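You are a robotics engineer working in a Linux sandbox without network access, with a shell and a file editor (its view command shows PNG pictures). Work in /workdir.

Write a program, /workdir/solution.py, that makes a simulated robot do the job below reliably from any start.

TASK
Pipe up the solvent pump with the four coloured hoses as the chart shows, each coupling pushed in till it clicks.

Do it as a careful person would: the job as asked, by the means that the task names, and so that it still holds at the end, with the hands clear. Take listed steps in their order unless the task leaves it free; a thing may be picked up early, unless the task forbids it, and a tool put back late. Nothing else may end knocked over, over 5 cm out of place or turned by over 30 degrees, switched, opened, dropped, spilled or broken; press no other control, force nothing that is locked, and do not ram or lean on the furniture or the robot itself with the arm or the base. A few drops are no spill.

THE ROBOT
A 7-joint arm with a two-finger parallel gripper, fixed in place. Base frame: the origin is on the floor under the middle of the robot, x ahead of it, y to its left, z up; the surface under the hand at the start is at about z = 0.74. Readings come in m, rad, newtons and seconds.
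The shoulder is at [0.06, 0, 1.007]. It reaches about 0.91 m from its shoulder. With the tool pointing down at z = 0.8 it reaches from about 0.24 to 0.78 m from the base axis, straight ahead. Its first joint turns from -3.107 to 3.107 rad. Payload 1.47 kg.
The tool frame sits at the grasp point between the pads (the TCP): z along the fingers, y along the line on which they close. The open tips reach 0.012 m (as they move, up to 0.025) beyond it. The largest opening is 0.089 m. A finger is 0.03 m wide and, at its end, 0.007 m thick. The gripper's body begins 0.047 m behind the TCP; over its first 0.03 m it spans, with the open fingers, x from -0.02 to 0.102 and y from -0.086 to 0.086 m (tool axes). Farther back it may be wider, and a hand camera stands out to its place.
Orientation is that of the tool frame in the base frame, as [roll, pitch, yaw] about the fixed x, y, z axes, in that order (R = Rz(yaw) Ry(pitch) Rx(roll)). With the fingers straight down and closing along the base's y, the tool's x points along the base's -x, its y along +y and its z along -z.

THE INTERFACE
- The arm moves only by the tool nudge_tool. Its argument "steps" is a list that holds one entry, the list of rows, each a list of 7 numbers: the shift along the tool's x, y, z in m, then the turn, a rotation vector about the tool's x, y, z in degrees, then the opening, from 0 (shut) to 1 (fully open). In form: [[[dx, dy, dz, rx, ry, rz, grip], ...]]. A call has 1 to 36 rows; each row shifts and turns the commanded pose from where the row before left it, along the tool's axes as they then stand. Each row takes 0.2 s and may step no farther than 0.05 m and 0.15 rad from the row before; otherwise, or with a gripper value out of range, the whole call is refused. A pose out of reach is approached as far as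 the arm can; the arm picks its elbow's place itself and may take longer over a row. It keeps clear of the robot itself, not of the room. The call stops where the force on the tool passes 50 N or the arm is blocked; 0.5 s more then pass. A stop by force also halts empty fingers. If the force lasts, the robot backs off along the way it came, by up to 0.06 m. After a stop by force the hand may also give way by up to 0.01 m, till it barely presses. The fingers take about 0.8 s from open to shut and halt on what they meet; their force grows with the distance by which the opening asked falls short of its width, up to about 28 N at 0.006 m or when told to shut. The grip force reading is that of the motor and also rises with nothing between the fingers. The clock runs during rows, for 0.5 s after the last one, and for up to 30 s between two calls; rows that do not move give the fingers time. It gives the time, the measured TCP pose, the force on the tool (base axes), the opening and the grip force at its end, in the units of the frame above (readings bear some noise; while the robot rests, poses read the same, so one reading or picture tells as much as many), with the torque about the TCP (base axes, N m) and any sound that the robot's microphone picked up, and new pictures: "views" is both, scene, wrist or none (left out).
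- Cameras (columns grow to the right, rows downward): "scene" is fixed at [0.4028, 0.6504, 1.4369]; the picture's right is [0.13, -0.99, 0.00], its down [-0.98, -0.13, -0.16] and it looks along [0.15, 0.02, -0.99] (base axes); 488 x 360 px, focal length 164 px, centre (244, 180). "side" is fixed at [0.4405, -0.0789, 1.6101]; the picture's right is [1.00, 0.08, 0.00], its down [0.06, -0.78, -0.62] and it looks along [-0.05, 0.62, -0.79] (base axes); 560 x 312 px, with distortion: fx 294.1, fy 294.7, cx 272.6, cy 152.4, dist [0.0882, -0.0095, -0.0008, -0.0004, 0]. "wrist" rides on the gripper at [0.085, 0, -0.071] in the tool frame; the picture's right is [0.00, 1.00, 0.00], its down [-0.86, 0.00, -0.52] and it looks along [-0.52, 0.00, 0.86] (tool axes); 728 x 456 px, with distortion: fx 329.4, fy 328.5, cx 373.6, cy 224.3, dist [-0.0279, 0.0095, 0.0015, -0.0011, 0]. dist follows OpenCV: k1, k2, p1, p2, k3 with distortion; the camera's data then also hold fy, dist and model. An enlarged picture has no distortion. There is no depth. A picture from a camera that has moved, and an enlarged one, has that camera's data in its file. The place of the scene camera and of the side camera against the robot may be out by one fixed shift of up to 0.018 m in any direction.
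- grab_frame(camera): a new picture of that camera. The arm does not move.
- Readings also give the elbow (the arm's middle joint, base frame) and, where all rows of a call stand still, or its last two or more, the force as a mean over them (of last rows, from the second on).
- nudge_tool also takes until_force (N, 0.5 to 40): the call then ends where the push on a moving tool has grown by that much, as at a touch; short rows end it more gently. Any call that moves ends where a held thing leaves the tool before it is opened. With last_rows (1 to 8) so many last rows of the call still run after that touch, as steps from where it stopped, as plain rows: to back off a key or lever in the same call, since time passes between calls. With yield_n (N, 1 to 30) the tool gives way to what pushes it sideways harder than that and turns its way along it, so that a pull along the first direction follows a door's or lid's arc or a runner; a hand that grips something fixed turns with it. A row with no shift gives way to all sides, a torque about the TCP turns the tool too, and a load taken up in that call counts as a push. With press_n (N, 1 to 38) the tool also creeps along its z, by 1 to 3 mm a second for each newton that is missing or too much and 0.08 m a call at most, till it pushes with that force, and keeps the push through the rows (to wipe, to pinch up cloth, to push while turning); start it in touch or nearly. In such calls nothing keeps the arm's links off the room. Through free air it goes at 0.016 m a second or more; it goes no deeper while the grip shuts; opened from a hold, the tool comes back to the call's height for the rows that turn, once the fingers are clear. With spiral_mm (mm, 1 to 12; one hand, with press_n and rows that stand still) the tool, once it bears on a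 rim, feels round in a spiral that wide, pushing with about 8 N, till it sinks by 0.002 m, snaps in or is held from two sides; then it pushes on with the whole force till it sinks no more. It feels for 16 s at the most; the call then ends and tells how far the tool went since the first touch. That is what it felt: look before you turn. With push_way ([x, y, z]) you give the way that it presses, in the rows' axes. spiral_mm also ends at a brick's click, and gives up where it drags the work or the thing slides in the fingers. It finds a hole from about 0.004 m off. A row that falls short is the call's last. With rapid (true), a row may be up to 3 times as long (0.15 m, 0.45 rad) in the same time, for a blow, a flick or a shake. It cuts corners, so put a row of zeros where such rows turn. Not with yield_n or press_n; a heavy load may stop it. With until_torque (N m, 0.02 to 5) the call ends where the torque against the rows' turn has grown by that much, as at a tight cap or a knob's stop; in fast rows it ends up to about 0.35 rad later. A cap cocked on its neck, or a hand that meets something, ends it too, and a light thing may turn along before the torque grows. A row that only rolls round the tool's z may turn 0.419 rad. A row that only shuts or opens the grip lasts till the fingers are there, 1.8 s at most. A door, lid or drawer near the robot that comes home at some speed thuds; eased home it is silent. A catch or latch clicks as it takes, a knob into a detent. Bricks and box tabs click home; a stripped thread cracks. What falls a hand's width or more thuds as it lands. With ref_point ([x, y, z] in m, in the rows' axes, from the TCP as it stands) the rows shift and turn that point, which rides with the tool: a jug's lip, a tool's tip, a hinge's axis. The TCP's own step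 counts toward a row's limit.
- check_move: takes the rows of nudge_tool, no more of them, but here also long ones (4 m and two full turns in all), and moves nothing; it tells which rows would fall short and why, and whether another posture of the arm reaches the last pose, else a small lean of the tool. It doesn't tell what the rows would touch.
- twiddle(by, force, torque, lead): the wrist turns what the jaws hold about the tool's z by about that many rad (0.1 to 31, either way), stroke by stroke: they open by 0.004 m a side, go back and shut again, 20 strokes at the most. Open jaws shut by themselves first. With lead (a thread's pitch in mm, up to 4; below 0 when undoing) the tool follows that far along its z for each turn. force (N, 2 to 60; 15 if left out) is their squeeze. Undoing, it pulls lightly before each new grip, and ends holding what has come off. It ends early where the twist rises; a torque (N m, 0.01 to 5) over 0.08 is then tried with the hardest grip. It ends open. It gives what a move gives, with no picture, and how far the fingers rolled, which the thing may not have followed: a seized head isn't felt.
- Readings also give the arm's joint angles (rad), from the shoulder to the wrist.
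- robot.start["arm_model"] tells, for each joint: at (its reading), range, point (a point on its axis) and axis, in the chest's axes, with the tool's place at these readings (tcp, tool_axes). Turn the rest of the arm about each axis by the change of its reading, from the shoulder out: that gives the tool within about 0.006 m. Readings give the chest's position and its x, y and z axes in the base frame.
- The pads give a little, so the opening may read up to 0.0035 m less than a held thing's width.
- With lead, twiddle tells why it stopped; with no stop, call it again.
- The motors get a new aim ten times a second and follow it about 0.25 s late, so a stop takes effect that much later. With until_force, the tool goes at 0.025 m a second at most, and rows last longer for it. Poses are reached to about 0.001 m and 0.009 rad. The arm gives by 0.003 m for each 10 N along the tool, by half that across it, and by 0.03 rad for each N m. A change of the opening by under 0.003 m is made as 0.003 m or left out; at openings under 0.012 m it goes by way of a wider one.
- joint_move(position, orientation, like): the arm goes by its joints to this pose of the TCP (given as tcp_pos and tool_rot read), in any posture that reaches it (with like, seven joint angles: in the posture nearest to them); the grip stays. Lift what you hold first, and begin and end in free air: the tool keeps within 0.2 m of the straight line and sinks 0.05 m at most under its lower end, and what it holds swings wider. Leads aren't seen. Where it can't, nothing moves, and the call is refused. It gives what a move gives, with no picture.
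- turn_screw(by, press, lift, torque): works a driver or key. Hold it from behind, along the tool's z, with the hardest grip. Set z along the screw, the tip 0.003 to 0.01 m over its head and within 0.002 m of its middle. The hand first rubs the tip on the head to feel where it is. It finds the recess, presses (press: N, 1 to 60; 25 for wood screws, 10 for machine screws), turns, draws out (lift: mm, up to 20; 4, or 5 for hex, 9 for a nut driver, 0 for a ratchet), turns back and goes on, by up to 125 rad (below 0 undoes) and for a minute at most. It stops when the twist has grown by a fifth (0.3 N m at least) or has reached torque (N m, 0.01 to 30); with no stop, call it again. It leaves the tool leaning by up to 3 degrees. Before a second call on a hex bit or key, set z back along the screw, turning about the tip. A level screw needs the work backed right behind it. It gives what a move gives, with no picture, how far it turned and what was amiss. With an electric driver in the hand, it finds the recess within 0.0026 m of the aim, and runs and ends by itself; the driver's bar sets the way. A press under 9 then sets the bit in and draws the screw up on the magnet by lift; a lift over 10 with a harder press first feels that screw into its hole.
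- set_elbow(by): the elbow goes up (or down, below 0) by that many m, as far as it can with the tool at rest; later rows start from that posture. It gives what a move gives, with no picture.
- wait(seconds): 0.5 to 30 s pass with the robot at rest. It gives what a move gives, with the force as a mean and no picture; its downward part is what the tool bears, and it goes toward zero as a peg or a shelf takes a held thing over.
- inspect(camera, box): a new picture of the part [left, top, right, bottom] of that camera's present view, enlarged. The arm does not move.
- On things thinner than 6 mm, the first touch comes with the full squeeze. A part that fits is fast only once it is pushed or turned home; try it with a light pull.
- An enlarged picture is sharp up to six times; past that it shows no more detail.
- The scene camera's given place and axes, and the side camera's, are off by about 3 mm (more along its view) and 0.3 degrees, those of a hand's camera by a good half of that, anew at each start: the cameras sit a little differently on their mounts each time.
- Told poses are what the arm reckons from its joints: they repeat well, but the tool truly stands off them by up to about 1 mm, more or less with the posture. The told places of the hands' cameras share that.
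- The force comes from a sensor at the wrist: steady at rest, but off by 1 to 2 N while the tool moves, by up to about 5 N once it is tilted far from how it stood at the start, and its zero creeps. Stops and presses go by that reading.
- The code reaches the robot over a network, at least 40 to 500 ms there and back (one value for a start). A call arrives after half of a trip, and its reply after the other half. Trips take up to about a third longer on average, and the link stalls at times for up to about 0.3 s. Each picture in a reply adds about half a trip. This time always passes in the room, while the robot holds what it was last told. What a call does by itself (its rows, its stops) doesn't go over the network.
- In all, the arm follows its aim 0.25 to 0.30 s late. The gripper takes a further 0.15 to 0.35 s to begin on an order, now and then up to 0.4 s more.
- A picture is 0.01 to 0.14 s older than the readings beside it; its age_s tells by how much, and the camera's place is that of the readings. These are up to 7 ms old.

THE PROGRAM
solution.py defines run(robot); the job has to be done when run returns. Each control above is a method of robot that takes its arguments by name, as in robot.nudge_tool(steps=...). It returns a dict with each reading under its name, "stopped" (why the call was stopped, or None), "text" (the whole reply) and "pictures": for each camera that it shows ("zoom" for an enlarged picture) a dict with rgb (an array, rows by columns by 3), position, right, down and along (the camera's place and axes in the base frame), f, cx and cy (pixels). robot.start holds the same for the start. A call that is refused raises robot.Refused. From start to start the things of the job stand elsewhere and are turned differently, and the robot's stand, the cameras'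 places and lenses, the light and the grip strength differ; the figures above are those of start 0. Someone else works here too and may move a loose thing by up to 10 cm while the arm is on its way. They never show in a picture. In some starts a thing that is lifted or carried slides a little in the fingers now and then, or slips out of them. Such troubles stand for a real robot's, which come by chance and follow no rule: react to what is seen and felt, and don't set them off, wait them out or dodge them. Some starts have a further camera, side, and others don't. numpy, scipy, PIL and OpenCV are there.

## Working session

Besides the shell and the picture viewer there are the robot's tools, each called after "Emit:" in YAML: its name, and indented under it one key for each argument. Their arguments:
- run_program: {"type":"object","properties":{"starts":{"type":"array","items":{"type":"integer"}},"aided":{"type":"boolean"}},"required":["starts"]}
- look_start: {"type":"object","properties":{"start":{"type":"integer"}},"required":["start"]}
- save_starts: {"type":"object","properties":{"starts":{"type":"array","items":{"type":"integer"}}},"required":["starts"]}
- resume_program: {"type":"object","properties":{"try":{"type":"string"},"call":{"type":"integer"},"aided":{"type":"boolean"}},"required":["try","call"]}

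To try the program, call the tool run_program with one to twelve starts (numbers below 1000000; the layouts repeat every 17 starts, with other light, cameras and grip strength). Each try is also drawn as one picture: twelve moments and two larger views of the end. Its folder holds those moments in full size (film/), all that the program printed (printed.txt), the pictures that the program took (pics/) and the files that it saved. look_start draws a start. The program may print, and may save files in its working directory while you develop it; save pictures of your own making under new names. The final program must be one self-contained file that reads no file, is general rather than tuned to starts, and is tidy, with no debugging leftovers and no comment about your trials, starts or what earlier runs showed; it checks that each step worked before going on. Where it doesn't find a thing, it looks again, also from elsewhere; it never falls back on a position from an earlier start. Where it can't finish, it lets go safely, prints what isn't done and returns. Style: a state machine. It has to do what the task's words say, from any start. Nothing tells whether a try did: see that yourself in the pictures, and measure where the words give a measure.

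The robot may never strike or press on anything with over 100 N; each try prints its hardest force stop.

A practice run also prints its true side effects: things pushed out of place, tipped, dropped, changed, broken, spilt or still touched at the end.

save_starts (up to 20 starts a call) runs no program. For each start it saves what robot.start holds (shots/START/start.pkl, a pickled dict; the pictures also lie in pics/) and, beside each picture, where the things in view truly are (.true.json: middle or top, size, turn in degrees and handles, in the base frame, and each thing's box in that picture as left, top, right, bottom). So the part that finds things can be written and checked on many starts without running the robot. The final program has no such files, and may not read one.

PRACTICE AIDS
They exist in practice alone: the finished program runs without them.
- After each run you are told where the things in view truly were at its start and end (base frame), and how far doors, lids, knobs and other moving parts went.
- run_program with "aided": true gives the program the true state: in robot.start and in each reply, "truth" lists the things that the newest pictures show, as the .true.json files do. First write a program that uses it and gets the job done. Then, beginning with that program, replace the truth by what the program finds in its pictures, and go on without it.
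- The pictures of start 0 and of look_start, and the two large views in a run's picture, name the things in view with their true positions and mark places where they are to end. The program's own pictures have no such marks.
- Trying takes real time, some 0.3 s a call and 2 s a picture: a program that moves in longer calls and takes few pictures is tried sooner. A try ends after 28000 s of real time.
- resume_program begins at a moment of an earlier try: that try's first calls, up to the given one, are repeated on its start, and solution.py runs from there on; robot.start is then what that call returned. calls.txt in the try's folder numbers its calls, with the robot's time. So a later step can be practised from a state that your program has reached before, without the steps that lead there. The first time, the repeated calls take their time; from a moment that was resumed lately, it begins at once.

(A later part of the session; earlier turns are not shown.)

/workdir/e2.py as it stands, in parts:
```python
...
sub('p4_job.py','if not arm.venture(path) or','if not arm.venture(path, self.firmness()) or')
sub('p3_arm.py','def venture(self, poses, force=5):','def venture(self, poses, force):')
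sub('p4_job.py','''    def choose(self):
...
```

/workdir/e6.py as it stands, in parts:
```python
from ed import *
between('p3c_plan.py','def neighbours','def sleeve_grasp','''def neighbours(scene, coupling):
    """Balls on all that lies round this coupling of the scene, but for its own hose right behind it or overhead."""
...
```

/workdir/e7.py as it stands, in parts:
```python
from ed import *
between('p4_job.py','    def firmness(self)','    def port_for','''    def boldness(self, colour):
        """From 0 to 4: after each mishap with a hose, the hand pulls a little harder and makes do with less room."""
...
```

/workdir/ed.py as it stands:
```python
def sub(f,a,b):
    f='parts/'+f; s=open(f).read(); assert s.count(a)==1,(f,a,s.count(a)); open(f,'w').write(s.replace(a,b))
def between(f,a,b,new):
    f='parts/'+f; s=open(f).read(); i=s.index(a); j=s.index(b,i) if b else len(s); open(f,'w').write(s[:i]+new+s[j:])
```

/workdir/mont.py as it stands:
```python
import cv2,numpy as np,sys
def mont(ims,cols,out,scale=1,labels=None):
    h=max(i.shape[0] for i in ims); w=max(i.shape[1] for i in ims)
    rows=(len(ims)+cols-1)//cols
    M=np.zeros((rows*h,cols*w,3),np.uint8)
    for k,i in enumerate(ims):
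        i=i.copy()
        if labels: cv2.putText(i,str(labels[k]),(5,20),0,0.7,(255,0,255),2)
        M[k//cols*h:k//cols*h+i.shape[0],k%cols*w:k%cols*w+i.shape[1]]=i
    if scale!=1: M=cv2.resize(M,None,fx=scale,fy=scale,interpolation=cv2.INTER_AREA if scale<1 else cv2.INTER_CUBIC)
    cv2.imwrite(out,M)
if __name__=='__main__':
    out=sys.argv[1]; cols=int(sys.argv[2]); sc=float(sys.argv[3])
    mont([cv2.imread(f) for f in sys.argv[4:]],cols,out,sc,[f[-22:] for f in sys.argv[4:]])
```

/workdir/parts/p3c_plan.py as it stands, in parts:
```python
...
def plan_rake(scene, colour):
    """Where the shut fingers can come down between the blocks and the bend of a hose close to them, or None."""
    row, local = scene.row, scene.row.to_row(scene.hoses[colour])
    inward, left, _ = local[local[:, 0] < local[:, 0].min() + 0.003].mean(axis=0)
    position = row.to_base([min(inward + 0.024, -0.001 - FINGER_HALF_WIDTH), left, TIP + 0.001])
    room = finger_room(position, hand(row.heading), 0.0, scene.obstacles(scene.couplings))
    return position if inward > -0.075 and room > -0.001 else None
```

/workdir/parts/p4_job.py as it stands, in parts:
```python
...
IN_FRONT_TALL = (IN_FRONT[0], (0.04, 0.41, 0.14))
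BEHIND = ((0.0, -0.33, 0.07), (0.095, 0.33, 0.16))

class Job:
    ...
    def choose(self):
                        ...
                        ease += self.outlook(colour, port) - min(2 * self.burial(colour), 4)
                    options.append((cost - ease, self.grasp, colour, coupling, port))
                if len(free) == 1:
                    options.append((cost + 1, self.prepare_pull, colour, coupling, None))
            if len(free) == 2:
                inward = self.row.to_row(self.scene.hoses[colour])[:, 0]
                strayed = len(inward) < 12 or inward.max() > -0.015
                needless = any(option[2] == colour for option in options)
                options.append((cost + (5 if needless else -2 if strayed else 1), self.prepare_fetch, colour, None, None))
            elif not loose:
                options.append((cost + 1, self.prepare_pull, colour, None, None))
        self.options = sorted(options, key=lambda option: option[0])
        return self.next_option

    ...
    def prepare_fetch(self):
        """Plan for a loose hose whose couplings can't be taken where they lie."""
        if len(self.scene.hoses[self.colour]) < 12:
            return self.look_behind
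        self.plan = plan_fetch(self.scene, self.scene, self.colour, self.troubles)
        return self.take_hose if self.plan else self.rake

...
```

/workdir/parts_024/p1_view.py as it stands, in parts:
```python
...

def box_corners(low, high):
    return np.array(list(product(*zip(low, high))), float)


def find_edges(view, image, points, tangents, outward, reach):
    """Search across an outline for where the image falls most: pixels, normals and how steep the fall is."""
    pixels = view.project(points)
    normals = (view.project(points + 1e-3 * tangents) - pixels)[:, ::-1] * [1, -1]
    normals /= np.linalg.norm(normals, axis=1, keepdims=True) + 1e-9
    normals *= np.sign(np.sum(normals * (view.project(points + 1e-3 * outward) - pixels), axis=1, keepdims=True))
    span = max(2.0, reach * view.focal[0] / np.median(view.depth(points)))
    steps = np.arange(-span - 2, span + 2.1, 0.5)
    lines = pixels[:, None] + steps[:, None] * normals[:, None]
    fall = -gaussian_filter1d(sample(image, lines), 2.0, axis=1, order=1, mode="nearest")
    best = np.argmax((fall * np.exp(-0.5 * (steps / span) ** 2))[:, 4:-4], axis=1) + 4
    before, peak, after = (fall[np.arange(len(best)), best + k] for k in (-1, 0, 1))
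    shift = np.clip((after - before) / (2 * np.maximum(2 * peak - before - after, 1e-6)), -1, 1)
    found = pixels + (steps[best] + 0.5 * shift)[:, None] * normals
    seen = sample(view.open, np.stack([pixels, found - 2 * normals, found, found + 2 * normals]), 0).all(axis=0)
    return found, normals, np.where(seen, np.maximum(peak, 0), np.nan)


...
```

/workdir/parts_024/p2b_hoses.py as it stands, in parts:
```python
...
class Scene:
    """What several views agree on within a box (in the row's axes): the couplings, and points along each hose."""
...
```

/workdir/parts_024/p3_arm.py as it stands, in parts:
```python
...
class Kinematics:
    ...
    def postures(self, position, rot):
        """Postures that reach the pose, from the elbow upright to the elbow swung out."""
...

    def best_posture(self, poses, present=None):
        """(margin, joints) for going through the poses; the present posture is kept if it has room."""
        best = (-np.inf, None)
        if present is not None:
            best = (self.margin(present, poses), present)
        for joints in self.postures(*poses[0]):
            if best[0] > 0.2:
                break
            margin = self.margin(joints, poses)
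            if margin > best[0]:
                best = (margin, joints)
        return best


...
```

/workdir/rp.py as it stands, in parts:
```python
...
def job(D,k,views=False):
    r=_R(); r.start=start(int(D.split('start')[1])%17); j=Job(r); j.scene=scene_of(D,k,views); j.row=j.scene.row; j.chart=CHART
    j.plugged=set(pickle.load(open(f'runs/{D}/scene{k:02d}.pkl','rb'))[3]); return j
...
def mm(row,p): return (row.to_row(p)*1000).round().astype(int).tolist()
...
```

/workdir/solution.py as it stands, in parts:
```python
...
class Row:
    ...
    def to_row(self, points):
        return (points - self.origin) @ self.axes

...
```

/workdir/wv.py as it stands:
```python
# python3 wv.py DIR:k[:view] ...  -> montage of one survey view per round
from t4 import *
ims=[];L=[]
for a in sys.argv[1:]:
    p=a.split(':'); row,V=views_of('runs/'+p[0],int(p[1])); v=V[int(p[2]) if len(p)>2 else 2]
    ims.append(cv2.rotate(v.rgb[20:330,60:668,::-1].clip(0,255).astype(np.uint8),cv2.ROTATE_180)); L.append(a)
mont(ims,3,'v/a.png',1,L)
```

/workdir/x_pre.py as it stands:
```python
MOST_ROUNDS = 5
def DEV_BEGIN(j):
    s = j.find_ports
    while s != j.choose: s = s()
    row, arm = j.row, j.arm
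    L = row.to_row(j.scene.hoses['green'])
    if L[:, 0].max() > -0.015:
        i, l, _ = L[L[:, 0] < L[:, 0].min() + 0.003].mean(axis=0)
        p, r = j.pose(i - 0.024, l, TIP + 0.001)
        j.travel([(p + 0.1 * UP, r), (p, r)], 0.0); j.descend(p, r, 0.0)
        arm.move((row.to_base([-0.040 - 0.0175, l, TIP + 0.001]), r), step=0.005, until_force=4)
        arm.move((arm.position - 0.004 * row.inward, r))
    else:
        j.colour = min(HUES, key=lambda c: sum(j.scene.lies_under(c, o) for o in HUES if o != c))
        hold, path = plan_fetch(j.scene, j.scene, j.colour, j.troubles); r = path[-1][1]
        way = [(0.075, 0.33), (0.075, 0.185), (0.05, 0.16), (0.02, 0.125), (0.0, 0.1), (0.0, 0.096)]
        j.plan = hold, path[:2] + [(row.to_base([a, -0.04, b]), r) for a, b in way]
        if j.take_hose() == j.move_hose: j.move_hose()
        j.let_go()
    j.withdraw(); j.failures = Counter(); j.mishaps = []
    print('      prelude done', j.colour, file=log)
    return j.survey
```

```bash
cd /workdir && for s in 146 163 102 103 106; do echo == $s; grep -vE "align:|push:|grasp:" runs/025_start$s/log.txt | cut -c1-210 | head -24; done; python3 wv.py 025_start146:2 025_start163:2 025_start163:6 025_start102:2 025_start103:2 025_start106:2
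```

```text
== 146
      prelude done None
[57 t111 r124] survey: #2 red[-133, 129, 8]h33p-0 red[-80, 73, 8]h48p-2 yellow[-22, -68, 8]h-23p2 yellow[-72, -160, 8]h-24p1 blue[-57, -14, 8]h-7p2 blue[-53, 98, 8]h-5p3 | in [] gaps [] shows []
[57 t111 r124] choose: gfe:-2.0 r7gr:-1.5 r6gr:-1.2 y5gr:-1.2 b3gr:2.3 rfe:5.0 yfe:5.0 bfe:8.0
[57 t111 r124] next_option: prepare_fetch green None None
[57 t111 r125] prepare_fetch: 
[65 t135 r148] take_hose: from 0.037 open 0.0048 z 25.4 path [[-31, 203, 25], [-50, 157, 75], [-50, 157, 330], [-90, -150, 330], [-90, -150, 200], [-140, -150, 170], [-200, -150, 110], [-220, -150, 60], [-225, 
[73 t181 r242] move_hose: 
[98 t232 r298] survey: #3 red[-133, 129, 8]h34p0 red[-80, 73, 8]h48p-2 yellow[-22, -68, 7]h-23p2 yellow[-72, -160, 7]h-24p0 green[-73, -122, 7]h-34p-0 green[-146, -232, 8]h-24p-0 blue[-57, -14, 8]h-7p2 blue[-53
[98 t232 r298] choose: r6gr:-1.3 r7gr:-0.7 b3gr:1.9 y5gr:2.4 g4gr:3.1 g1gr:3.6 rfe:5.0 yfe:8.0 bfe:8.0 gfe:8.5
[98 t232 r298] next_option: grasp red red[-133, 129, 8]h34p0 6
[152 t370 r503] survey: #4 red[-74, -255, 8]h-20p3 yellow[-22, -68, 8]h-22p1 yellow[-72, -160, 7]h-23p-0 green[-72, -122, 7]h-34p-2 green[-146, -234, 8]h-23p4 blue[-57, -14, 8]h-7p3 blue[-56, 117, 8]h6p2 | in [
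[152 t370 r503] choose: r7gr:-7.0 rpu:-5.0 b0gr:-2.1 b3gr:-1.6 g4gr:1.0 bfe:5.0 gfe:5.5 yfe:7.0
[152 t370 r503] next_option: grasp red red[-74, -255, 8]h-20p3 7
[203 t469 r619] survey: #5 yellow[-22, -68, 8]h-22p1 yellow[-72, -160, 7]h-24p-2 green[-73, -122, 7]h-34p-0 green[-147, -233, 8]h-25p-2 blue[-57, -14, 8]h-7p2 blue[-56, 117, 8]h6p2 | in [6, 7] gaps [np.float64(
[203 t469 r620] choose: b0gr:-2.1 b3gr:-1.6 gfe:1.5 yfe:4.0 bfe:5.0
[203 t469 r620] next_option: grasp blue blue[-56, 117, 8]h6p2 0
[258 t595 r786] survey: #6 yellow[-22, -68, 8]h-23p2 yellow[-72, -160, 7]h-25p-2 green[-73, -122, 7]h-34p-0 green[-146, -233, 8]h-23p3 blue[-84, 98, 8]h-29p0 | in [0, 6, 7] gaps [np.float64(-0.1), np.float64(0.
[258 t595 r786] choose: 
[258 t595 r786] finish: 
== 163
      prelude done None
[62 t112 r129] survey: #2 red[-133, 129, 7]h34p0 red[-80, 72, 8]h48p-2 yellow[-23, -69, 8]h-23p1 yellow[-73, -160, 8]h-24p0 blue[-58, -14, 8]h-7p2 blue[-53, 98, 7]h-5p1 | in [] gaps [] shows []
[62 t112 r130] choose: gfe:-2.0 r7gr:-1.5 y5gr:-1.2 r6gr:-1.1 b3gr:2.3 rfe:5.0 yfe:5.0 bfe:8.0
[62 t112 r130] next_option: prepare_fetch green None None
[62 t112 r130] prepare_fetch: 
[70 t135 r152] rake: 
[91 t174 r199] survey: #3 red[-134, 129, 7]h34p0 red[-80, 72, 8]h48p-1 yellow[-23, -69, 8]h-23p0 yellow[-73, -160, 9]h-24p1 green[39, 310, 6]h6p-3 blue[-58, -15, 8]h-7p2 blue[-53, 98, 7]h-5p2 | in [] gaps [] sh
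[91 t174 r199] choose: r7gr:-1.5 gfe:-1.5 y5gr:-1.2 r6gr:-1.2 b3gr:2.2 rfe:5.0 yfe:5.0 bfe:8.0
[91 t174 r199] next_option: grasp red red[-80, 72, 8]h48p-1 7
[144 t296 r390] survey: #4 red[-104, -130, 9]h20p-2 yellow[-23, -69, 8]h-23p1 yellow[-72, -161, 8]h-24p1 green[40, 310, 6]h5p-3 blue[-57, -14, 7]h-7p3 blue[-52, 98, 7]h-4p2 | in [7] gaps [np.float64(0.7)] shows
[144 t296 r390] choose: rpu:-2.0 b0gr:-1.9 gfe:-1.5 b3gr:-1.3 y5gr:2.0 bfe:5.0 yfe:8.0
[144 t296 r390] next_option: prepare_pull red red[-104, -130, 9]h20p-2 None
[152 t321 r410] take_hose: from 0.02 open 0.0045 z 25.6 path [[-160, -158, 25], [-182, -170, 37], [-182, -170, 92], [-146, -133, 92], [-146, -133, 29]] -> move_hose
      call 156 nudge_tool stopped: stopped in row 16: the force on the tool changed by as much  [0.0, -0.4, 0.9]
[156 t333 r432] move_hose: 
[179 t373 r479] survey: #5 red[-100, -89, 9]h47p-2 yellow[-23, -68, 8]h-23p1 yellow[-74, -163, 9]h-21p2 green[39, 310, 7]h6p-3 blue[-57, -14, 8]h-7p3 blue[-53, 98, 7]h-5p3 | in [7] gaps [np.float64(1.0)] shows 
[179 t373 r479] choose: r6gr:-6.5 rpu:-4.5 b0gr:-1.9 gfe:-1.5 b3gr:-1.3 y5gr:1.5 bfe:5.0 yfe:8.0
[179 t373 r479] next_option: grasp red red[-100, -89, 9]h47p-2 6
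[233 t469 r600] survey: #6 yellow[-23, -69, 8]h-24p0 yellow[-75, -163, 8]h-22p-1 green[40, 311, 6]h5p-3 blue[-58, -15, 8]h-8p1 blue[-53, 98, 7]h-5p2 | in [6, 7] gaps [np.float64(0.3), np.float64(1.1)] shows [1.
[233 t469 r600] choose: 
[233 t469 r600] finish: 
== 102
      prelude done red
[78 t161 r225] survey: #2 red[-69, 60, 15]h163p-28 red[-38, 9, 9]h59p-4 yellow[-59, -278, 9]h15p1 yellow[-84, -177, 7]h16p-0 green[-47, 103, 8]h-4p8 green[-41, 207, 9]h-7p7 blue[-57, -134, 8]h-8p4 blue[-75, -23
[78 t161 r225] choose: r7gr:-1.8 g4gr:1.5 b3gr:2.6 g1gr:2.8 y5gr:3.5 y2gr:4.0 rfe:5.0 yfe:5.0 gfe:5.0 b0gr:5.6 bfe:8.0
[78 t161 r225] next_option: grasp red red[-69, 60, 15]h163p-28 7
      follow from red[-71, 60, 15]h161p-33
      follow saw ['red[-70, 60, 15]h161p-34', 'red[-40, 9, 8]h60p-4', 'red[-70, 60, 15]h161p-33', 'red[-40, 9, 8]h60p-5', 'red[-70, 60, 15]h162p-33', 'red[-40, 9, 8]h60p-5'] -> red[-70, 60, 15]h162p-33
[136 t289 r423] survey: #3 red[-75, -96, 8]h-13p-0 yellow[-84, -177, 7]h15p-1 yellow[-59, -278, 8]h17p2 green[-48, 103, 8]h-3p5 green[-41, 207, 8]h-4p5 blue[-57, -134, 7]h-8p3 | in [7] gaps [np.float64(-0.0)] s
[136 t289 r424] choose: r6gr:-6.8 rpu:-5.0 g4gr:-2.1 g1gr:-2.1 y5gr:1.2 y2gr:1.4 gfe:5.0 b0gr:5.4 yfe:8.0 bfe:11.0
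[136 t289 r424] next_option: grasp red red[-75, -96, 8]h-13p-0 6
[184 t372 r535] survey: #4 yellow[-59, -277, 8]h17p4 yellow[-84, -177, 7]h15p0 green[-48, 104, 8]h-3p6 green[-41, 207, 9]h-4p5 blue[-57, -133, 7]h-7p3 blue[-75, -236, 7]h-8p3 | in [6, 7] gaps [np.float64(-0.5),
[184 t372 r535] choose: g4gr:-2.1 g1gr:-2.1 y5gr:-1.9 y2gr:-1.3 bfe:4.0 yfe:5.0 gfe:5.0
[184 t372 r535] next_option: grasp green green[-48, 104, 8]h-3p6 4
[239 t492 r706] survey: #5 yellow[-84, -177, 8]h16p1 yellow[-59, -277, 8]h18p2 green[-86, 92, 8]h32p1 blue[-57, -133, 8]h-7p4 blue[-76, -236, 7]h-8p4 | in [4, 6, 7] gaps [np.float64(0.4), np.float64(-0.4), np.f
[239 t492 r706] choose: g1gr:-7.0 gpu:-5.0 y5gr:-2.0 y2gr:-0.6 bfe:4.0 yfe:5.0
[239 t492 r706] next_option: grasp green green[-86, 92, 8]h32p1 1
[285 t570 r807] survey: #6 yellow[-59, -278, 8]h17p1 yellow[-84, -177, 8]h16p1 blue[-57, -134, 8]h-8p3 blue[-76, -236, 8]h-8p1 | in [1, 4, 6, 7] gaps [np.float64(0.1), np.float64(0.2), np.float64(-0.3), np.floa
[285 t570 r807] choose: 
[285 t570 r807] finish: 
== 103
      call 37 nudge_tool stopped: stopped in row 2: the force on the tool changed by as much a [0.4, -0.1, 1.8]
      prelude done red
[54 t123 r221] survey: #2 yellow[-67, -163, 7]h-11p2 yellow[-89, -264, 7]h-11p2 green[-118, 176, 7]h26p1 green[-164, 269, 8]h26p2 | in [] gaps [] shows []
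[64 t135 r241] survey: #3 yellow[-67, -163, 7]h-12p2 yellow[-89, -265, 7]h-11p3 green[-117, 175, 7]h26p2 green[-163, 269, 7]h26p3 | in [] gaps [] shows []
[64 t135 r241] choose: y2gr:-2.1 y5gr:-2.1 g4gr:-2.1 g1gr:-2.1 rfe:-2.0 bfe:-2.0 yfe:5.0 gfe:5.0
[64 t135 r241] next_option: grasp yellow yellow[-67, -163, 7]h-12p2 2
[110 t238 r407] survey: #4 yellow[-84, -41, 7]h-28p1 green[-118, 175, 7]h27p0 green[-164, 268, 7]h26p2 | in [2] gaps [np.float64(-0.3)] shows [1.0]
[110 t238 r408] choose: y5gr:-7.0 ypu:-5.0 g1gr:-2.1 rfe:-2.0 bfe:-2.0 g4gr:-1.2 gfe:5.0
[110 t238 r408] next_option: grasp yellow yellow[-84, -41, 7]h-28p1 5
[152 t308 r521] survey: #5 green[-164, 268, 8]h26p2 green[-118, 175, 7]h27p2 | in [2, 5] gaps [np.float64(0.2), np.float64(0.2)] shows [1.0, 1.0]
[152 t308 r521] choose: g1gr:-2.1 g4gr:-2.1 rfe:-2.0 bfe:-2.0 gfe:5.0
[152 t308 r521] next_option: grasp green green[-164, 268, 8]h26p2 1
[197 t409 r684] survey: #6 green[-95, 39, 8]h-15p-3 | in [1, 2, 5] gaps [np.float64(0.2), np.float64(0.2), np.float64(0.2)] shows [1.0, 1.0, 1.0]
[197 t409 r684] choose: 
[197 t409 r684] finish: 
== 106
      prelude done red
[59 t136 r208] survey: #2 yellow[-26, -148, 9]h-20p1 yellow[-61, -246, 8]h-20p1 green[-138, 305, 8]h30p3 green[-84, 216, 8]h31p2 blue[-74, -4, 9]h-10p1 blue[-56, 99, 8]h-10p1 | in [] gaps [] shows []
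[76 t163 r241] survey: #3 yellow[-26, -148, 9]h-20p1 yellow[-61, -246, 9]h-20p2 green[-84, 216, 8]h31p1 green[-138, 305, 8]h31p2 blue[-74, -4, 9]h-11p1 blue[-56, 99, 9]h-11p1 | in [] gaps [] shows []
[76 t163 r241] choose: b3gr:-2.1 b0gr:-2.1 rfe:-2.0 g4gr:-1.2 y5gr:-0.9 g1gr:-0.5 yfe:5.0 gfe:5.0 bfe:5.0
[76 t163 r241] next_option: grasp blue blue[-74, -4, 9]h-11p1 3
[132 t284 r419] survey: #4 yellow[-26, -148, 9]h-20p0 yellow[-61, -246, 9]h-20p1 green[-137, 304, 8]h30p3 green[-84, 215, 8]h31p1 blue[-65, 133, 9]h16p2 | in [3] gaps [np.float64(-0.3)] shows [1.0]
[132 t284 r420] choose: b0gr:-7.0 bpu:-5.0 y5gr:-2.0 g4gr:-2.0 rfe:-2.0 g1gr:-1.6 yfe:5.0 gfe:5.0
[132 t284 r420] next_option: grasp blue blue[-65, 133, 9]h16p2 0
[183 t376 r543] survey: #5 yellow[-26, -148, 9]h-20p0 yellow[-61, -246, 9]h-20p1 green[-137, 305, 8]h29p5 green[-84, 215, 9]h31p3 | in [0, 3] gaps [np.float64(0.3), np.float64(0.0)] shows [1.0, 1.0]
[183 t376 r543] choose: g1gr:-2.1 rfe:-2.0 y5gr:-1.5 g4gr:-1.5 yfe:5.0 gfe:5.0
[183 t376 r543] next_option: grasp green green[-137, 305, 8]h29p5 1
[239 t503 r717] survey: #6 yellow[-26, -148, 9]h-20p1 yellow[-61, -246, 9]h-20p1 green[-124, -5, 9]h-50p-3 | in [0, 1, 3] gaps [np.float64(0.3), np.float64(0.0), np.float64(-0.3)] shows [1.0, 1.0, 1.0]
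[239 t503 r717] choose: 
[239 t503 r717] finish: 
```

View /workdir/v/a.png

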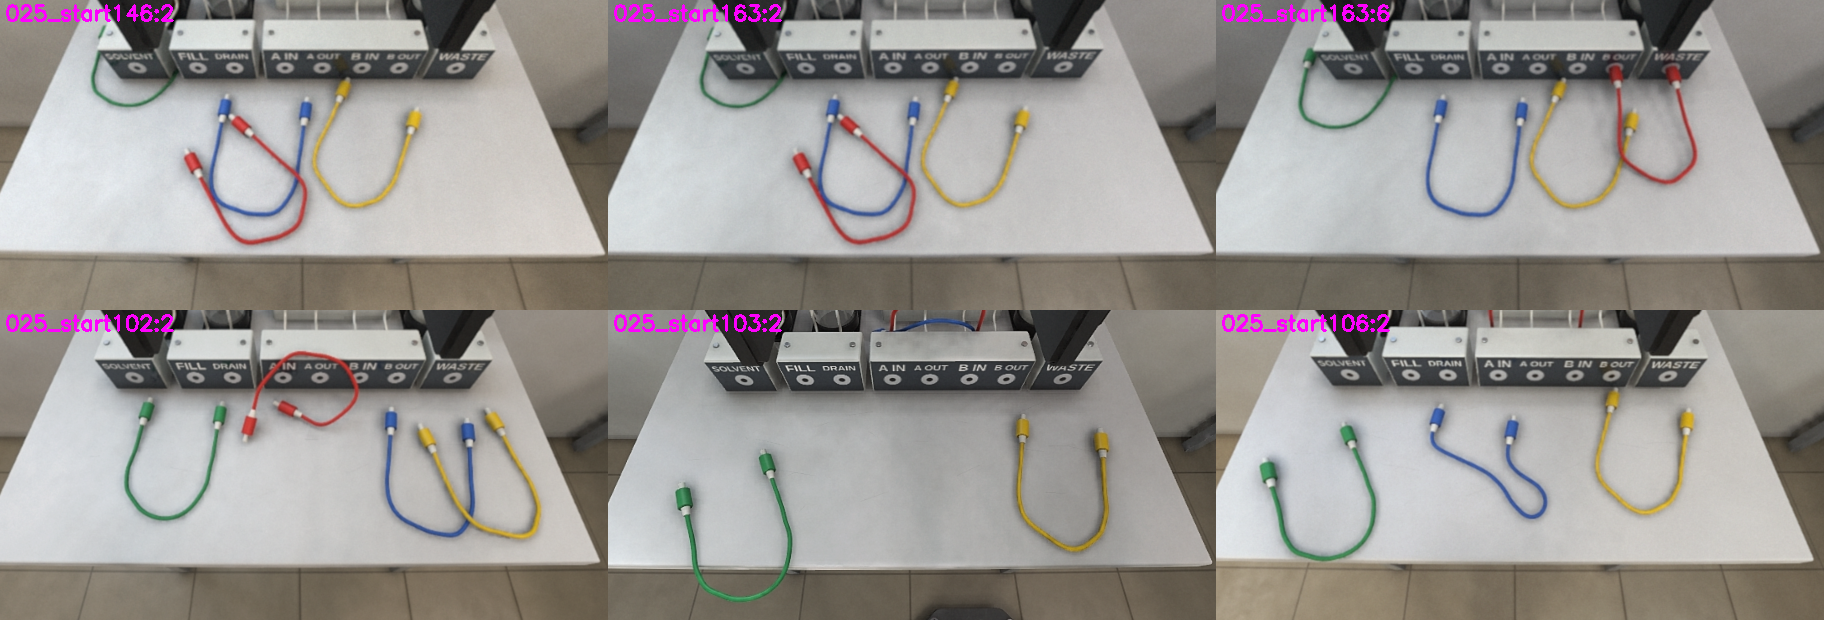

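```bash
cd /workdir && python3 - <<'E'
from ed import *
sub('p4_job.py','''                options.append((cost + (5 if needless else -2 if strayed else 1), self.prepare_fetch, colour, None, None))
''','''                cost += 5 if needless else -3.5 if strayed else 1
                options.append((cost, self.prepare_fetch, colour, None, None))
''')
E
sed -i 's/^MOST_ROUNDS = 5/MOST_ROUNDS = 7/' x_pre.py; ./build.sh x_pre.py
```

```text
1636 lines
```

Emit:
run_program:
  starts: [180,120,123,124,125]

```text
start 180: the program ran to its end; ended at 803 s after 362 calls; force stops 0; side effects: none; picture: runs/026_start180/film.png
truly, at the start (base frame, m): green hose middle [0.587, 0.277, 0.743]; green coupling middle [0.657, 0.35, 0.747], turned -88.0 degrees; green coupling middle [0.689, 0.218, 0.747], turned -92.0 degrees; red hose middle [0.425, 0.082, 0.745]; red coupling middle [0.466, 0.169, 0.747], turned -57.0 degrees; red coupling middle [0.52, 0.113, 0.748], turned -43.0 degrees; blue hose middle [0.454, 0.091, 0.743]; blue coupling middle [0.546, 0.138, 0.747], turned -95.0 degrees; blue coupling middle [0.542, 0.026, 0.747], turned -98.0 degrees; yellow hose middle [0.47, -0.035, 0.743]; yellow coupling middle [0.577, -0.028, 0.747], turned -113.0 degrees; yellow coupling middle [0.527, -0.12, 0.747], turned -114.0 degrees
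truly, at the end (base frame, m): green hose middle [0.471, 0.044, 0.753]; green coupling middle [0.521, 0.12, 0.749], turned -81.0 degrees; green coupling middle [0.587, 0.003, 0.77], turned -89.0 degrees; red hose middle [0.498, -0.146, 0.757]; red coupling middle [0.588, -0.105, 0.77], turned -90.0 degrees; red coupling middle [0.588, -0.185, 0.77], turned -90.0 degrees; blue hose middle [0.513, 0.16, 0.754]; blue coupling middle [0.588, 0.265, 0.769], turned -88.0 degrees; blue coupling middle [0.588, 0.055, 0.77], turned -90.0 degrees; yellow hose middle [0.47, -0.036, 0.743]; yellow coupling middle [0.577, -0.028, 0.747], turned -113.0 degrees; yellow coupling middle [0.527, -0.12, 0.747], turned -113.0 degrees
Not connected: FILL, DRAIN, B IN

start 120: the program ran to its end; ended at 344 s after 167 calls; force stops 0; side effects: none; picture: runs/026_start120/film.png
truly, at the start (base frame, m): green hose middle [0.278, 0.372, 0.743]; green coupling middle [0.336, 0.459, 0.747], turned -64.0 degrees; green coupling middle [0.382, 0.366, 0.747], turned -64.0 degrees; red hose middle [0.356, 0.202, 0.749]; red coupling middle [0.462, 0.22, 0.748], turned -111.0 degrees; red coupling middle [0.416, 0.11, 0.748], turned -119.0 degrees; blue hose middle [0.35, 0.184, 0.743]; blue coupling middle [0.413, 0.26, 0.747], turned -74.0 degrees; blue coupling middle [0.458, 0.162, 0.747], turned -76.0 degrees; yellow hose middle [0.333, -0.004, 0.743]; yellow coupling middle [0.432, 0.028, 0.747], turned -102.0 degrees; yellow coupling middle [0.41, -0.074, 0.747], turned -102.0 degrees
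truly, at the end (base frame, m): green hose middle [0.278, 0.372, 0.743]; green coupling middle [0.336, 0.459, 0.747], turned -64.0 degrees; green coupling middle [0.382, 0.366, 0.747], turned -64.0 degrees; red hose middle [0.251, 0.21, 0.742]; red coupling middle [0.347, 0.248, 0.747], turned -102.0 degrees; red coupling middle [0.333, 0.141, 0.748], turned -100.0 degrees; blue hose middle [0.567, 0.135, 0.804]; blue coupling middle [0.563, 0.226, 0.758], turned -77.0 degrees; blue coupling middle [0.59, 0.189, 0.75], turned -43.0 degrees; yellow hose middle [0.333, -0.004, 0.743]; yellow coupling middle [0.432, 0.028, 0.747], turned -102.0 degrees; yellow coupling middle [0.41, -0.074, 0.747], turned -102.0 degrees
Not connected: SOLVENT, FILL, DRAIN, A IN, A OUT, B IN, B OUT, WASTE

start 123: the program ran to its end; ended at 814 s after 388 calls; force stops 0; side effects: none; picture: runs/026_start123/film.png
truly, at the start (base frame, m): green hose middle [0.461, 0.203, 0.743]; green coupling middle [0.511, 0.294, 0.747], turned -59.0 degrees; green coupling middle [0.565, 0.205, 0.747], turned -59.0 degrees; red hose middle [0.432, -0.074, 0.743]; red coupling middle [0.494, 0.01, 0.747], turned -67.0 degrees; red coupling middle [0.536, -0.086, 0.747], turned -67.0 degrees; blue hose middle [0.513, 0.005, 0.743]; blue coupling middle [0.593, 0.088, 0.747], turned -100.0 degrees; blue coupling middle [0.575, -0.014, 0.747], turned -100.0 degrees; yellow hose middle [0.52, -0.177, 0.743]; yellow coupling middle [0.623, -0.158, 0.747], turned -110.0 degrees; yellow coupling middle [0.588, -0.256, 0.747], turned -110.0 degrees
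truly, at the end (base frame, m): green hose middle [0.555, 0.041, 0.758]; green coupling middle [0.638, 0.128, 0.77], turned -90.0 degrees; green coupling middle [0.638, -0.047, 0.77], turned -90.0 degrees; red hose middle [0.548, -0.189, 0.754]; red coupling middle [0.638, -0.155, 0.77], turned -90.0 degrees; red coupling middle [0.636, -0.235, 0.77], turned -89.0 degrees; blue hose middle [0.574, 0.095, 0.759]; blue coupling middle [0.638, 0.215, 0.77], turned -90.0 degrees; blue coupling middle [0.638, 0.006, 0.77], turned -92.0 degrees; yellow hose middle [0.51, -0.193, 0.743]; yellow coupling middle [0.604, -0.189, 0.747], turned -118.0 degrees; yellow coupling middle [0.587, -0.257, 0.747], turned -103.0 degrees
Not connected: DRAIN, B IN

start 124: the program ran to its end; ended at 697 s after 328 calls; force stops 0; side effects: none; picture: runs/026_start124/film.png
truly, at the start (base frame, m): green hose middle [0.382, 0.312, 0.743]; green coupling middle [0.474, 0.363, 0.747], turned -91.0 degrees; green coupling middle [0.472, 0.259, 0.747], turned -91.0 degrees; red hose middle [0.403, 0.162, 0.743]; red coupling middle [0.496, 0.21, 0.747], turned -93.0 degrees; red coupling middle [0.491, 0.106, 0.747], turned -93.0 degrees; blue hose middle [0.471, 0.037, 0.743]; blue coupling middle [0.564, 0.086, 0.747], turned -92.0 degrees; blue coupling middle [0.56, -0.018, 0.747], turned -92.0 degrees; yellow hose middle [0.452, -0.087, 0.743]; yellow coupling middle [0.556, -0.074, 0.747], turned -113.0 degrees; yellow coupling middle [0.516, -0.17, 0.747], turned -113.0 degrees
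truly, at the end (base frame, m): green hose middle [0.505, 0.141, 0.76]; green coupling middle [0.588, 0.228, 0.77], turned -90.0 degrees; green coupling middle [0.588, 0.053, 0.77], turned -90.0 degrees; red hose middle [0.373, 0.079, 0.743]; red coupling middle [0.433, 0.173, 0.747], turned -65.0 degrees; red coupling middle [0.481, 0.043, 0.747], turned -76.0 degrees; blue hose middle [0.511, 0.211, 0.758]; blue coupling middle [0.588, 0.315, 0.77], turned -89.0 degrees; blue coupling middle [0.588, 0.105, 0.77], turned -91.0 degrees; yellow hose middle [0.452, -0.087, 0.743]; yellow coupling middle [0.556, -0.074, 0.747], turned -113.0 degrees; yellow coupling middle [0.516, -0.17, 0.747], turned -113.0 degrees
Not connected: DRAIN, B IN, B OUT, WASTE

start 125: the program ran to its end; ended at 861 s after 357 calls; force stops 0; side effects: none; picture: runs/026_start125/film.png
truly, at the start (base frame, m): green hose middle [0.569, 0.282, 0.743]; green coupling middle [0.67, 0.309, 0.747], turned -105.0 degrees; green coupling middle [0.643, 0.208, 0.747], turned -105.0 degrees; red hose middle [0.573, -0.025, 0.743]; red coupling middle [0.676, 0.019, 0.747], turned -93.0 degrees; red coupling middle [0.648, -0.093, 0.747], turned -99.0 degrees; blue hose middle [0.571, -0.006, 0.745]; blue coupling middle [0.624, 0.074, 0.747], turned -68.0 degrees; blue coupling middle [0.677, 0.0, 0.747], turned -60.0 degrees; yellow hose middle [0.572, -0.313, 0.743]; yellow coupling middle [0.62, -0.22, 0.747], turned -57.0 degrees; yellow coupling middle [0.676, -0.307, 0.747], turned -57.0 degrees
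truly, at the end (base frame, m): green hose middle [0.605, 0.04, 0.757]; green coupling middle [0.687, 0.128, 0.77], turned -89.0 degrees; green coupling middle [0.688, -0.047, 0.77], turned -90.0 degrees; red hose middle [0.521, -0.185, 0.743]; red coupling middle [0.602, -0.109, 0.747], turned -73.0 degrees; red coupling middle [0.616, -0.216, 0.747], turned -74.0 degrees; blue hose middle [0.61, 0.11, 0.761]; blue coupling middle [0.687, 0.215, 0.77], turned -89.0 degrees; blue coupling middle [0.687, 0.005, 0.77], turned -91.0 degrees; yellow hose middle [0.677, -0.026, 0.797]; yellow coupling middle [0.661, 0.075, 0.757], turned -114.0 degrees; yellow coupling middle [0.58, -0.037, 0.75], turned -126.0 degrees
Not connected: DRAIN, B IN, B OUT, WASTE
```

```bash
cd /workdir && for s in 120 125; do echo == $s; grep -vE "align:|push:|grasp:|prepare_fetch:|move_hose:|follow" runs/026_start$s/log.txt | cut -c1-170 | head -40; done;  Q=1 python3 sm.py runs/026_start180 runs/026_start123 runs/026_start124; python3 - <<'E'
from mont import *
import glob
F=sorted(glob.glob('runs/026_start120/pics/*wrist.png')); print(len(F),F[-14:])
G=sorted(glob.glob('runs/026_start125/pics/*wrist.png'))
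mont([cv2.rotate(cv2.imread(f),cv2.ROTATE_180) for f in F[-9:-5]+G[-4:-2]],3,'v/a.png',0.8,[f[-14:-4] for f in F[-9:-5]+G[-4:-2]])
E
```

```text
== 120
      call 33 nudge_tool stopped: stopped in row 2: the force on the tool changed by as much a [-0.4, 0.3, 1.6]
      prelude done red
[46 t110 r212] survey: #2 yellow[-67, -163, 8]h-12p1 yellow[-89, -264, 8]h-11p3 green[-117, 176, 8]h26p1 green[-163, 269, 8]h26p-1 | in [] gaps [] shows []
[56 t123 r232] survey: #3 yellow[-67, -162, 8]h-13p1 yellow[-89, -264, 8]h-12p3 green[-117, 176, 8]h26p1 green[-163, 269, 8]h27p-0 | in [] gaps [] shows []
[56 t123 r233] choose: rfe:-3.5 bfe:-3.5 y2gr:-2.1 y5gr:-2.1 g4gr:-2.1 g1gr:-2.1 yfe:5.0 gfe:5.0
[56 t123 r233] next_option: prepare_fetch red None None
[64 t135 r249] look_behind: 
[69 t147 r260] take_hose: from 0.02 open 0.004 z 166.1 path [[26, -48, 167], [26, -48, 187], [26, -48, 330], [-130, 0, 330], [-130, 0, 187], [-130, 0, 167]] -> move_hose
[96 t204 r354] survey: #4 red[-167, -49, 9]h-12p-1 red[-154, 57, 8]h-13p-0 yellow[-90, -264, 9]h-11p4 yellow[-68, -163, 8]h-13p1 green[-118, 176, 8]h25p1 green[-164, 269,
[96 t204 r354] choose: bfe:-3.5 r7gr:-1.7 y5gr:-0.3 y2gr:-0.3 g4gr:-0.3 g1gr:-0.3 r6gr:2.0 yfe:5.0 gfe:5.0 rfe:5.5
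[96 t204 r354] next_option: prepare_fetch blue None None
[101 t224 r371] rake: 
[120 t262 r416] survey: #5 red[-167, -49, 8]h-12p-1 red[-153, 58, 8]h-12p-1 yellow[-67, -163, 8]h-13p0 yellow[-89, -265, 8]h-13p2 green[-117, 176, 7]h26p0 green[-164, 269
[137 t286 r451] survey: #6 red[-167, -49, 8]h-11p-0 red[-153, 57, 8]h-12p0 yellow[-67, -163, 8]h-12p2 yellow[-89, -265, 8]h-11p3 green[-117, 176, 8]h26p1 green[-164, 269,
[137 t286 r451] choose: bfe:-3.0 r7gr:-1.7 y2gr:-0.3 y5gr:-0.3 g4gr:-0.3 g1gr:-0.3 r6gr:2.0 yfe:5.0 gfe:5.0 rfe:5.5
[137 t286 r451] next_option: prepare_fetch blue None None
[142 t305 r466] rake: 
[154 t329 r495] survey: #7 red[-167, -49, 8]h-11p-0 red[-153, 58, 8]h-13p-0 yellow[-67, -162, 8]h-12p2 yellow[-89, -264, 8]h-12p3 green[-118, 176, 8]h26p1 green[-163, 269
[164 t344 r517] survey: #8 red[-167, -49, 8]h-11p-0 red[-153, 58, 8]h-13p-1 yellow[-67, -163, 8]h-13p1 yellow[-89, -264, 8]h-12p2 green[-117, 176, 8]h26p0 green[-163, 269
[164 t344 r517] choose: 
[164 t344 r517] finish: 
== 125
      call 45 nudge_tool stopped: stopped in row 2: the force on the tool changed by as much a [-0.3, -0.1, 1.6]
      prelude done yellow
[67 t161 r238] survey: #2 red[-51, -85, 8]h-11p1 red[-23, 28, 8]h-5p2 yellow[-115, -64, 11]h147p-18 yellow[-87, 62, 14]h167p-26 green[-29, 319, 8]h-17p2 green[-57, 218, 8
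[67 t161 r238] choose: g4gr:0.1 g1gr:0.4 bfe:1.0 y2gr:3.7 gfe:5.0 rfe:7.0 yfe:8.0
[67 t161 r238] next_option: grasp green green[-57, 218, 8]h-16p0 4
[127 t306 r463] survey: #3 red[-23, 28, 9]h-4p4 red[-51, -85, 8]h-10p3 yellow[-86, 56, 14]h164p-27 yellow[-116, -65, 11]h146p-15 green[-155, 111, 8]h62p-1 blue[-76, 84, 8
[127 t306 r463] choose: g1gr:-7.0 gpu:-5.0 yfe:-0.5 bfe:1.0 rfe:10.0
[127 t306 r463] next_option: grasp green green[-155, 111, 8]h62p-1 1
[182 t417 r603] survey: #4 red[-52, -85, 8]h-10p2 red[-24, 28, 9]h-5p4 yellow[-116, -64, 11]h145p-14 yellow[-86, 56, 14]h164p-28 blue[-76, 84, 8]h22p3 blue[-24, 6, 8]h30p
[182 t417 r603] choose: bfe:1.0 yfe:5.0 y2gr:5.8 rfe:7.0
[182 t417 r603] next_option: prepare_fetch blue None None
      call 186 nudge_tool stopped: stopped in row 4: the force on the tool changed by as much a [-0.7, 0.2, 0.6]
[188 t440 r628] take_hose: from 0.02 open 0.0038 z 26.4 path [[-174, 34, 25], [-224, 36, 75], [-224, 36, 330], [-90, -190, 330], [-90, -190, 200], [-140, -190, 170], [-20
[220 t527 r775] survey: #5 red[-51, -85, 8]h-10p2 red[-24, 27, 8]h-5p5 yellow[-117, -65, 11]h146p-12 yellow[-86, 56, 14]h164p-27 blue[-151, -110, 8]h46p2 blue[-96, -192, 
[220 t527 r775] choose: b3gr:0.3 y2gr:0.6 y5gr:0.6 b0gr:1.0 rfe:4.0 yfe:5.0 bfe:5.5
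[220 t527 r775] next_option: grasp blue blue[-96, -192, 7]h48p0 3
[269 t653 r994] survey: #6 red[-52, -85, 9]h-11p5 red[-25, 28, 9]h-4p1 yellow[-120, -27, 11]h138p-7 yellow[-40, 85, 18]h150p-40 blue[-129, 164, 8]h52p0 | in [1, 3, 4] gap
[269 t653 r994] choose: b0gr:-6.5 bpu:-4.5 y5gr:4.3 yfe:5.0 y2gr:5.2 rfe:7.0
[269 t653 r994] next_option: grasp blue blue[-129, 164, 8]h52p0 0
[320 t753 r1123] survey: #7 red[-52, -85, 8]h-11p5 red[-24, 28, 8]h-5p3 yellow[-120, -27, 11]h138p-6 yellow[-40, 85, 18]h148p-42 | in [0, 1, 3, 4] gaps [np.float64(1.9), 
[320 t753 r1123] choose: rfe:4.0 y5gr:4.1 y2gr:4.9 yfe:5.0
[320 t753 r1123] next_option: prepare_fetch red None None
[325 t774 r1141] take_hose: from 0.02 open 0.0045 z 25.7 path [[-174, 2, 25], [-223, 14, 75], [-223, 14, 330], [-90, -180, 330], [-90, -180, 200], [-140, -180, 170], [-20
[357 t860 r1301] survey: #8 red[-98, -99, 8]h17p3 red[-83, -206, 8]h17p3 yellow[-120, -27, 11]h138p-7 yellow[-40, 85, 18]h147p-42 | in [0, 1, 3, 4] gaps [np.float64(2.0),
[357 t860 r1301] choose: 
[357 t860 r1301] finish: 
== runs/026_start180
#2@54 fetch green o4.4 z25.2 [-29,201,25]>[-225,-150]
#8@362
== runs/026_start123
#8@388
== runs/026_start124
#2@64
#3@77 fetch red o3.8 z158.9 [21,-25,160]>[-130,0]
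#8@327
48 ['runs/026_start120/pics/155_wrist.png', 'runs/026_start120/pics/160_wrist.png', 'runs/026_start120/pics/167_wrist.png', 'runs/026_start120/pics/169_wrist.png', 'runs/026_start120/pics/180_wrist.png', 'runs/026_start120/pics/182_wrist.png', 'runs/026_start120/pics/184_wrist.png', 'runs/026_start120/pics/186_wrist.png', 'runs/026_start120/pics/188_wrist.png', 'runs/026_start120/pics/190_wrist.png', 'runs/026_start120/pics/193_wrist.png', 'runs/026_start120/pics/195_wrist.png', 'runs/026_start120/pics/197_wrist.png', 'runs/026_start120/pics/199_wrist.png']
```

View /workdir/v/a.png

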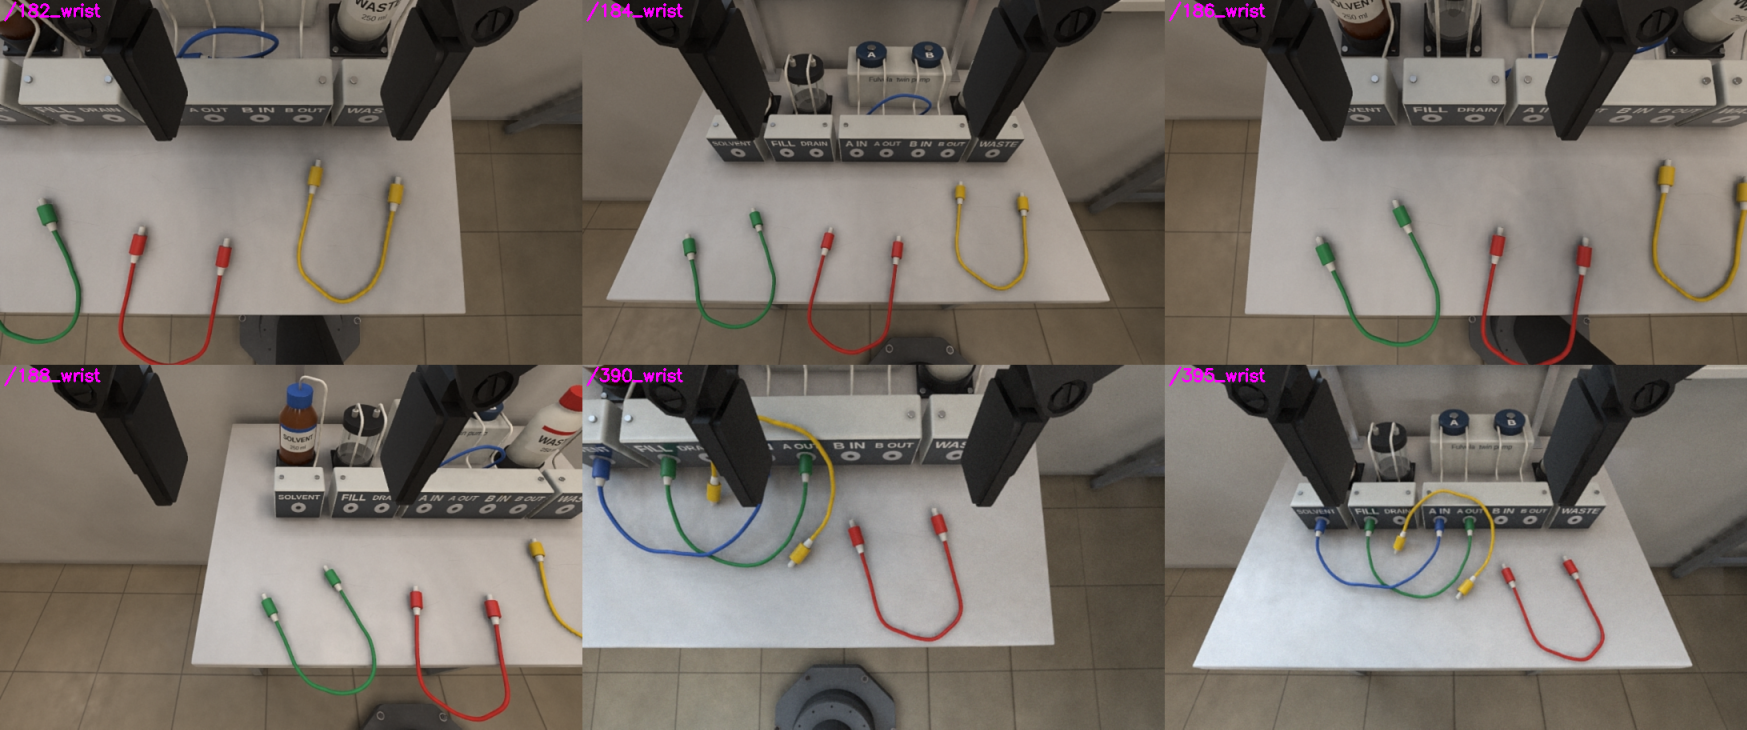

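```bash
cd /workdir && python3 - <<'E'
from rp import *
for k in (4,5,6):
    j=job('026_start120',k); print(k,[mm(j.row,p) for p in j.scene.hoses['blue']])
j=job('026_start120',4,True)
print([mm(j.row,p) for p in Scene(j.row,j.scene.views,*BEHIND).hoses['blue']])
E
```

```text
4 [[37, -26, 109], [35, -43, 126], [36, -22, 104], [19, -40, 137], [30, -41, 129], [36, -45, 126], [17, -39, 138], [32, -43, 129], [19, -39, 136], [30, -39, 128], [33, -23, 107], [37, -39, 122], [38, -19, 99]]
5 []
6 [[30, -40, 129], [35, -42, 125], [19, -39, 137], [35, -39, 124], [37, -23, 105], [18, -39, 138], [36, -44, 125], [30, -39, 128], [19, -39, 136], [38, -27, 110], [38, -21, 101]]
[[54, -15, 82], [64, -36, 91], [62, -30, 90], [69, -23, 76], [54, -20, 89], [56, -13, 78], [62, -40, 96], [55, -40, 104], [60, -33, 94], [66, -33, 87], [74, -31, 77], [58, -37, 99], [53, -33, 101], [54, -25, 94], [66, -28, 84], [60, -45, 101], [51, -35, 105], [58, -17, 82], [71, -34, 82], [58, -25, 90], [49, -25, 99], [61, -20, 81], [55, -57, 111], [61, -26, 86], [55, -45, 106], [59, -15, 78], [46, -31, 107], [55, -50, 108], [60, -50, 103], [49, -21, 94], [43, -26, 104], [66, -40, 91], [69, -38, 87], [74, -26, 74], [76, -36, 78], [55, -62, 111], [65, -48, 97], [63, -18, 77], [51, -40, 108], [50, -16, 87], [47, -35, 110], [66, -109, 86], [65, -52, 99], [50, -50, 113], [57, -73, 108], [57, -67, 109], [79, -30, 73], [39, -26, 107], [60, -55, 105], [53, -12, 80], [64, -106, 90], [42, -30, 110], [59, -60, 106], [60, -88, 103], [61, -100, 96], [51, -45, 111], [51, -55, 114], [71, -42, 87], [58, -82, 106], [69, -47, 92], [57, -77, 107], [58, -13, 76], [44, -21, 98], [52, -60, 113], [60, -95, 99], [68, -20, 74], [55, -70, 111], [81, -36, 73], [69, -52, 94], [76, -40, 80], [64, -57, 101], [43, -43, 118], [46, -48, 117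], [61, -65, 105], [60, -70, 105], [55, -74, 110], [2, -31, 148], [56, -11, 76], [46, -52, 118], [52, -64, 113], [45, -16, 91], [38, -43, 123], [73, -22, 71], [39, -22, 102], [60, -75, 105], [81, -40, 75], [76, -45, 83], [33, -42, 127], [67, -110, 83], [68, -56, 95], [60, -83, 104], [18, -39, 138], [41, -46, 122], [58, -87, 104], [62, -96, 97], [55, -79, 108], [62, -103, 93], [44, -38, 114], [62, -16, 75], [78, -27, 70], [81, -45, 76], [47, -56, 118], [15, -38, 140], [73, -49, 88], [34, -24, 108], [36, -45, 126], [25, -40, 133], [66, -61, 99], [30, -40, 129], [6, -32, 146], [60, -99, 97], [37, -27, 111], [3, -32, 147], [85, -40, 70], [63, -103, 93], [73, -54, 89], [48, -61, 117], [83, -30, 68], [19, -39, 136], [38, -39, 121], [40, -18, 97], [35, -21, 105], [51, -69, 113], [64, -85, 100], [11, -38, 142]]
```

```bash
cd /workdir && python3 - <<'E'
from ed import *
sub('p4_job.py','''        if len(self.scene.hoses[self.colour]) < 12:
            return self.look_behind''','''        if np.sum(self.row.to_row(self.scene.hoses[self.colour])[:, 0] < 0) < 12:
            return self.look_behind''')
sub('p4_job.py','BEHIND = ((0.0, -0.33, 0.07), (0.095, 0.33, 0.16))','BEHIND = ((0.0, -0.33, 0.0675), (0.095, 0.33, 0.18))')
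sub('p3c_plan.py','return position if inward > -0.075 and room > -0.001 else None','return position if -0.075 < inward < -0.03 and room > -0.001 else None')
between('p1_view.py','def box_corners','def find_edges','')
between('p3_arm.py','    def best_posture','        for joints in self.postures(*poses[0]):','''    def best_posture(self, poses):
        """(margin, joints) for going through the poses."""
        best = (-np.inf, None)
''')
E
grep -n "box_corners\|best_posture" parts/*.py t4.py rp.py; ./build.sh final; python3 -m pyflakes solution.py 2>&1 | head; awk 'length>120{print FILENAME": "FNR}' solution.py; python3 - <<'E'
import re,ast
s=open('/workdir/solution.py').read()
names=set()
for n in ast.walk(ast.parse(s)):
    if isinstance(n,(ast.FunctionDef,ast.ClassDef)): names.add(n.name)
    if isinstance(n,ast.Name) and isinstance(n.ctx,ast.Store) and n.id.isupper(): names.add(n.id)
    if isinstance(n,ast.alias): names.add(n.asname or n.name)
print([n for n in names if len(re.findall(r'\b'+re.escape(n)+r'\b',s))<2])
E
./build.sh
```

```text
parts/p3_arm.py:88:    def best_posture(self, poses):
parts/p4_job.py:76:            margin, joints = chain.best_posture([self.raised(*poses[0])] + poses)
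1509 lines
python3.13: No module named pyflakes
['HOLE_RADIUS']
1608 lines
```

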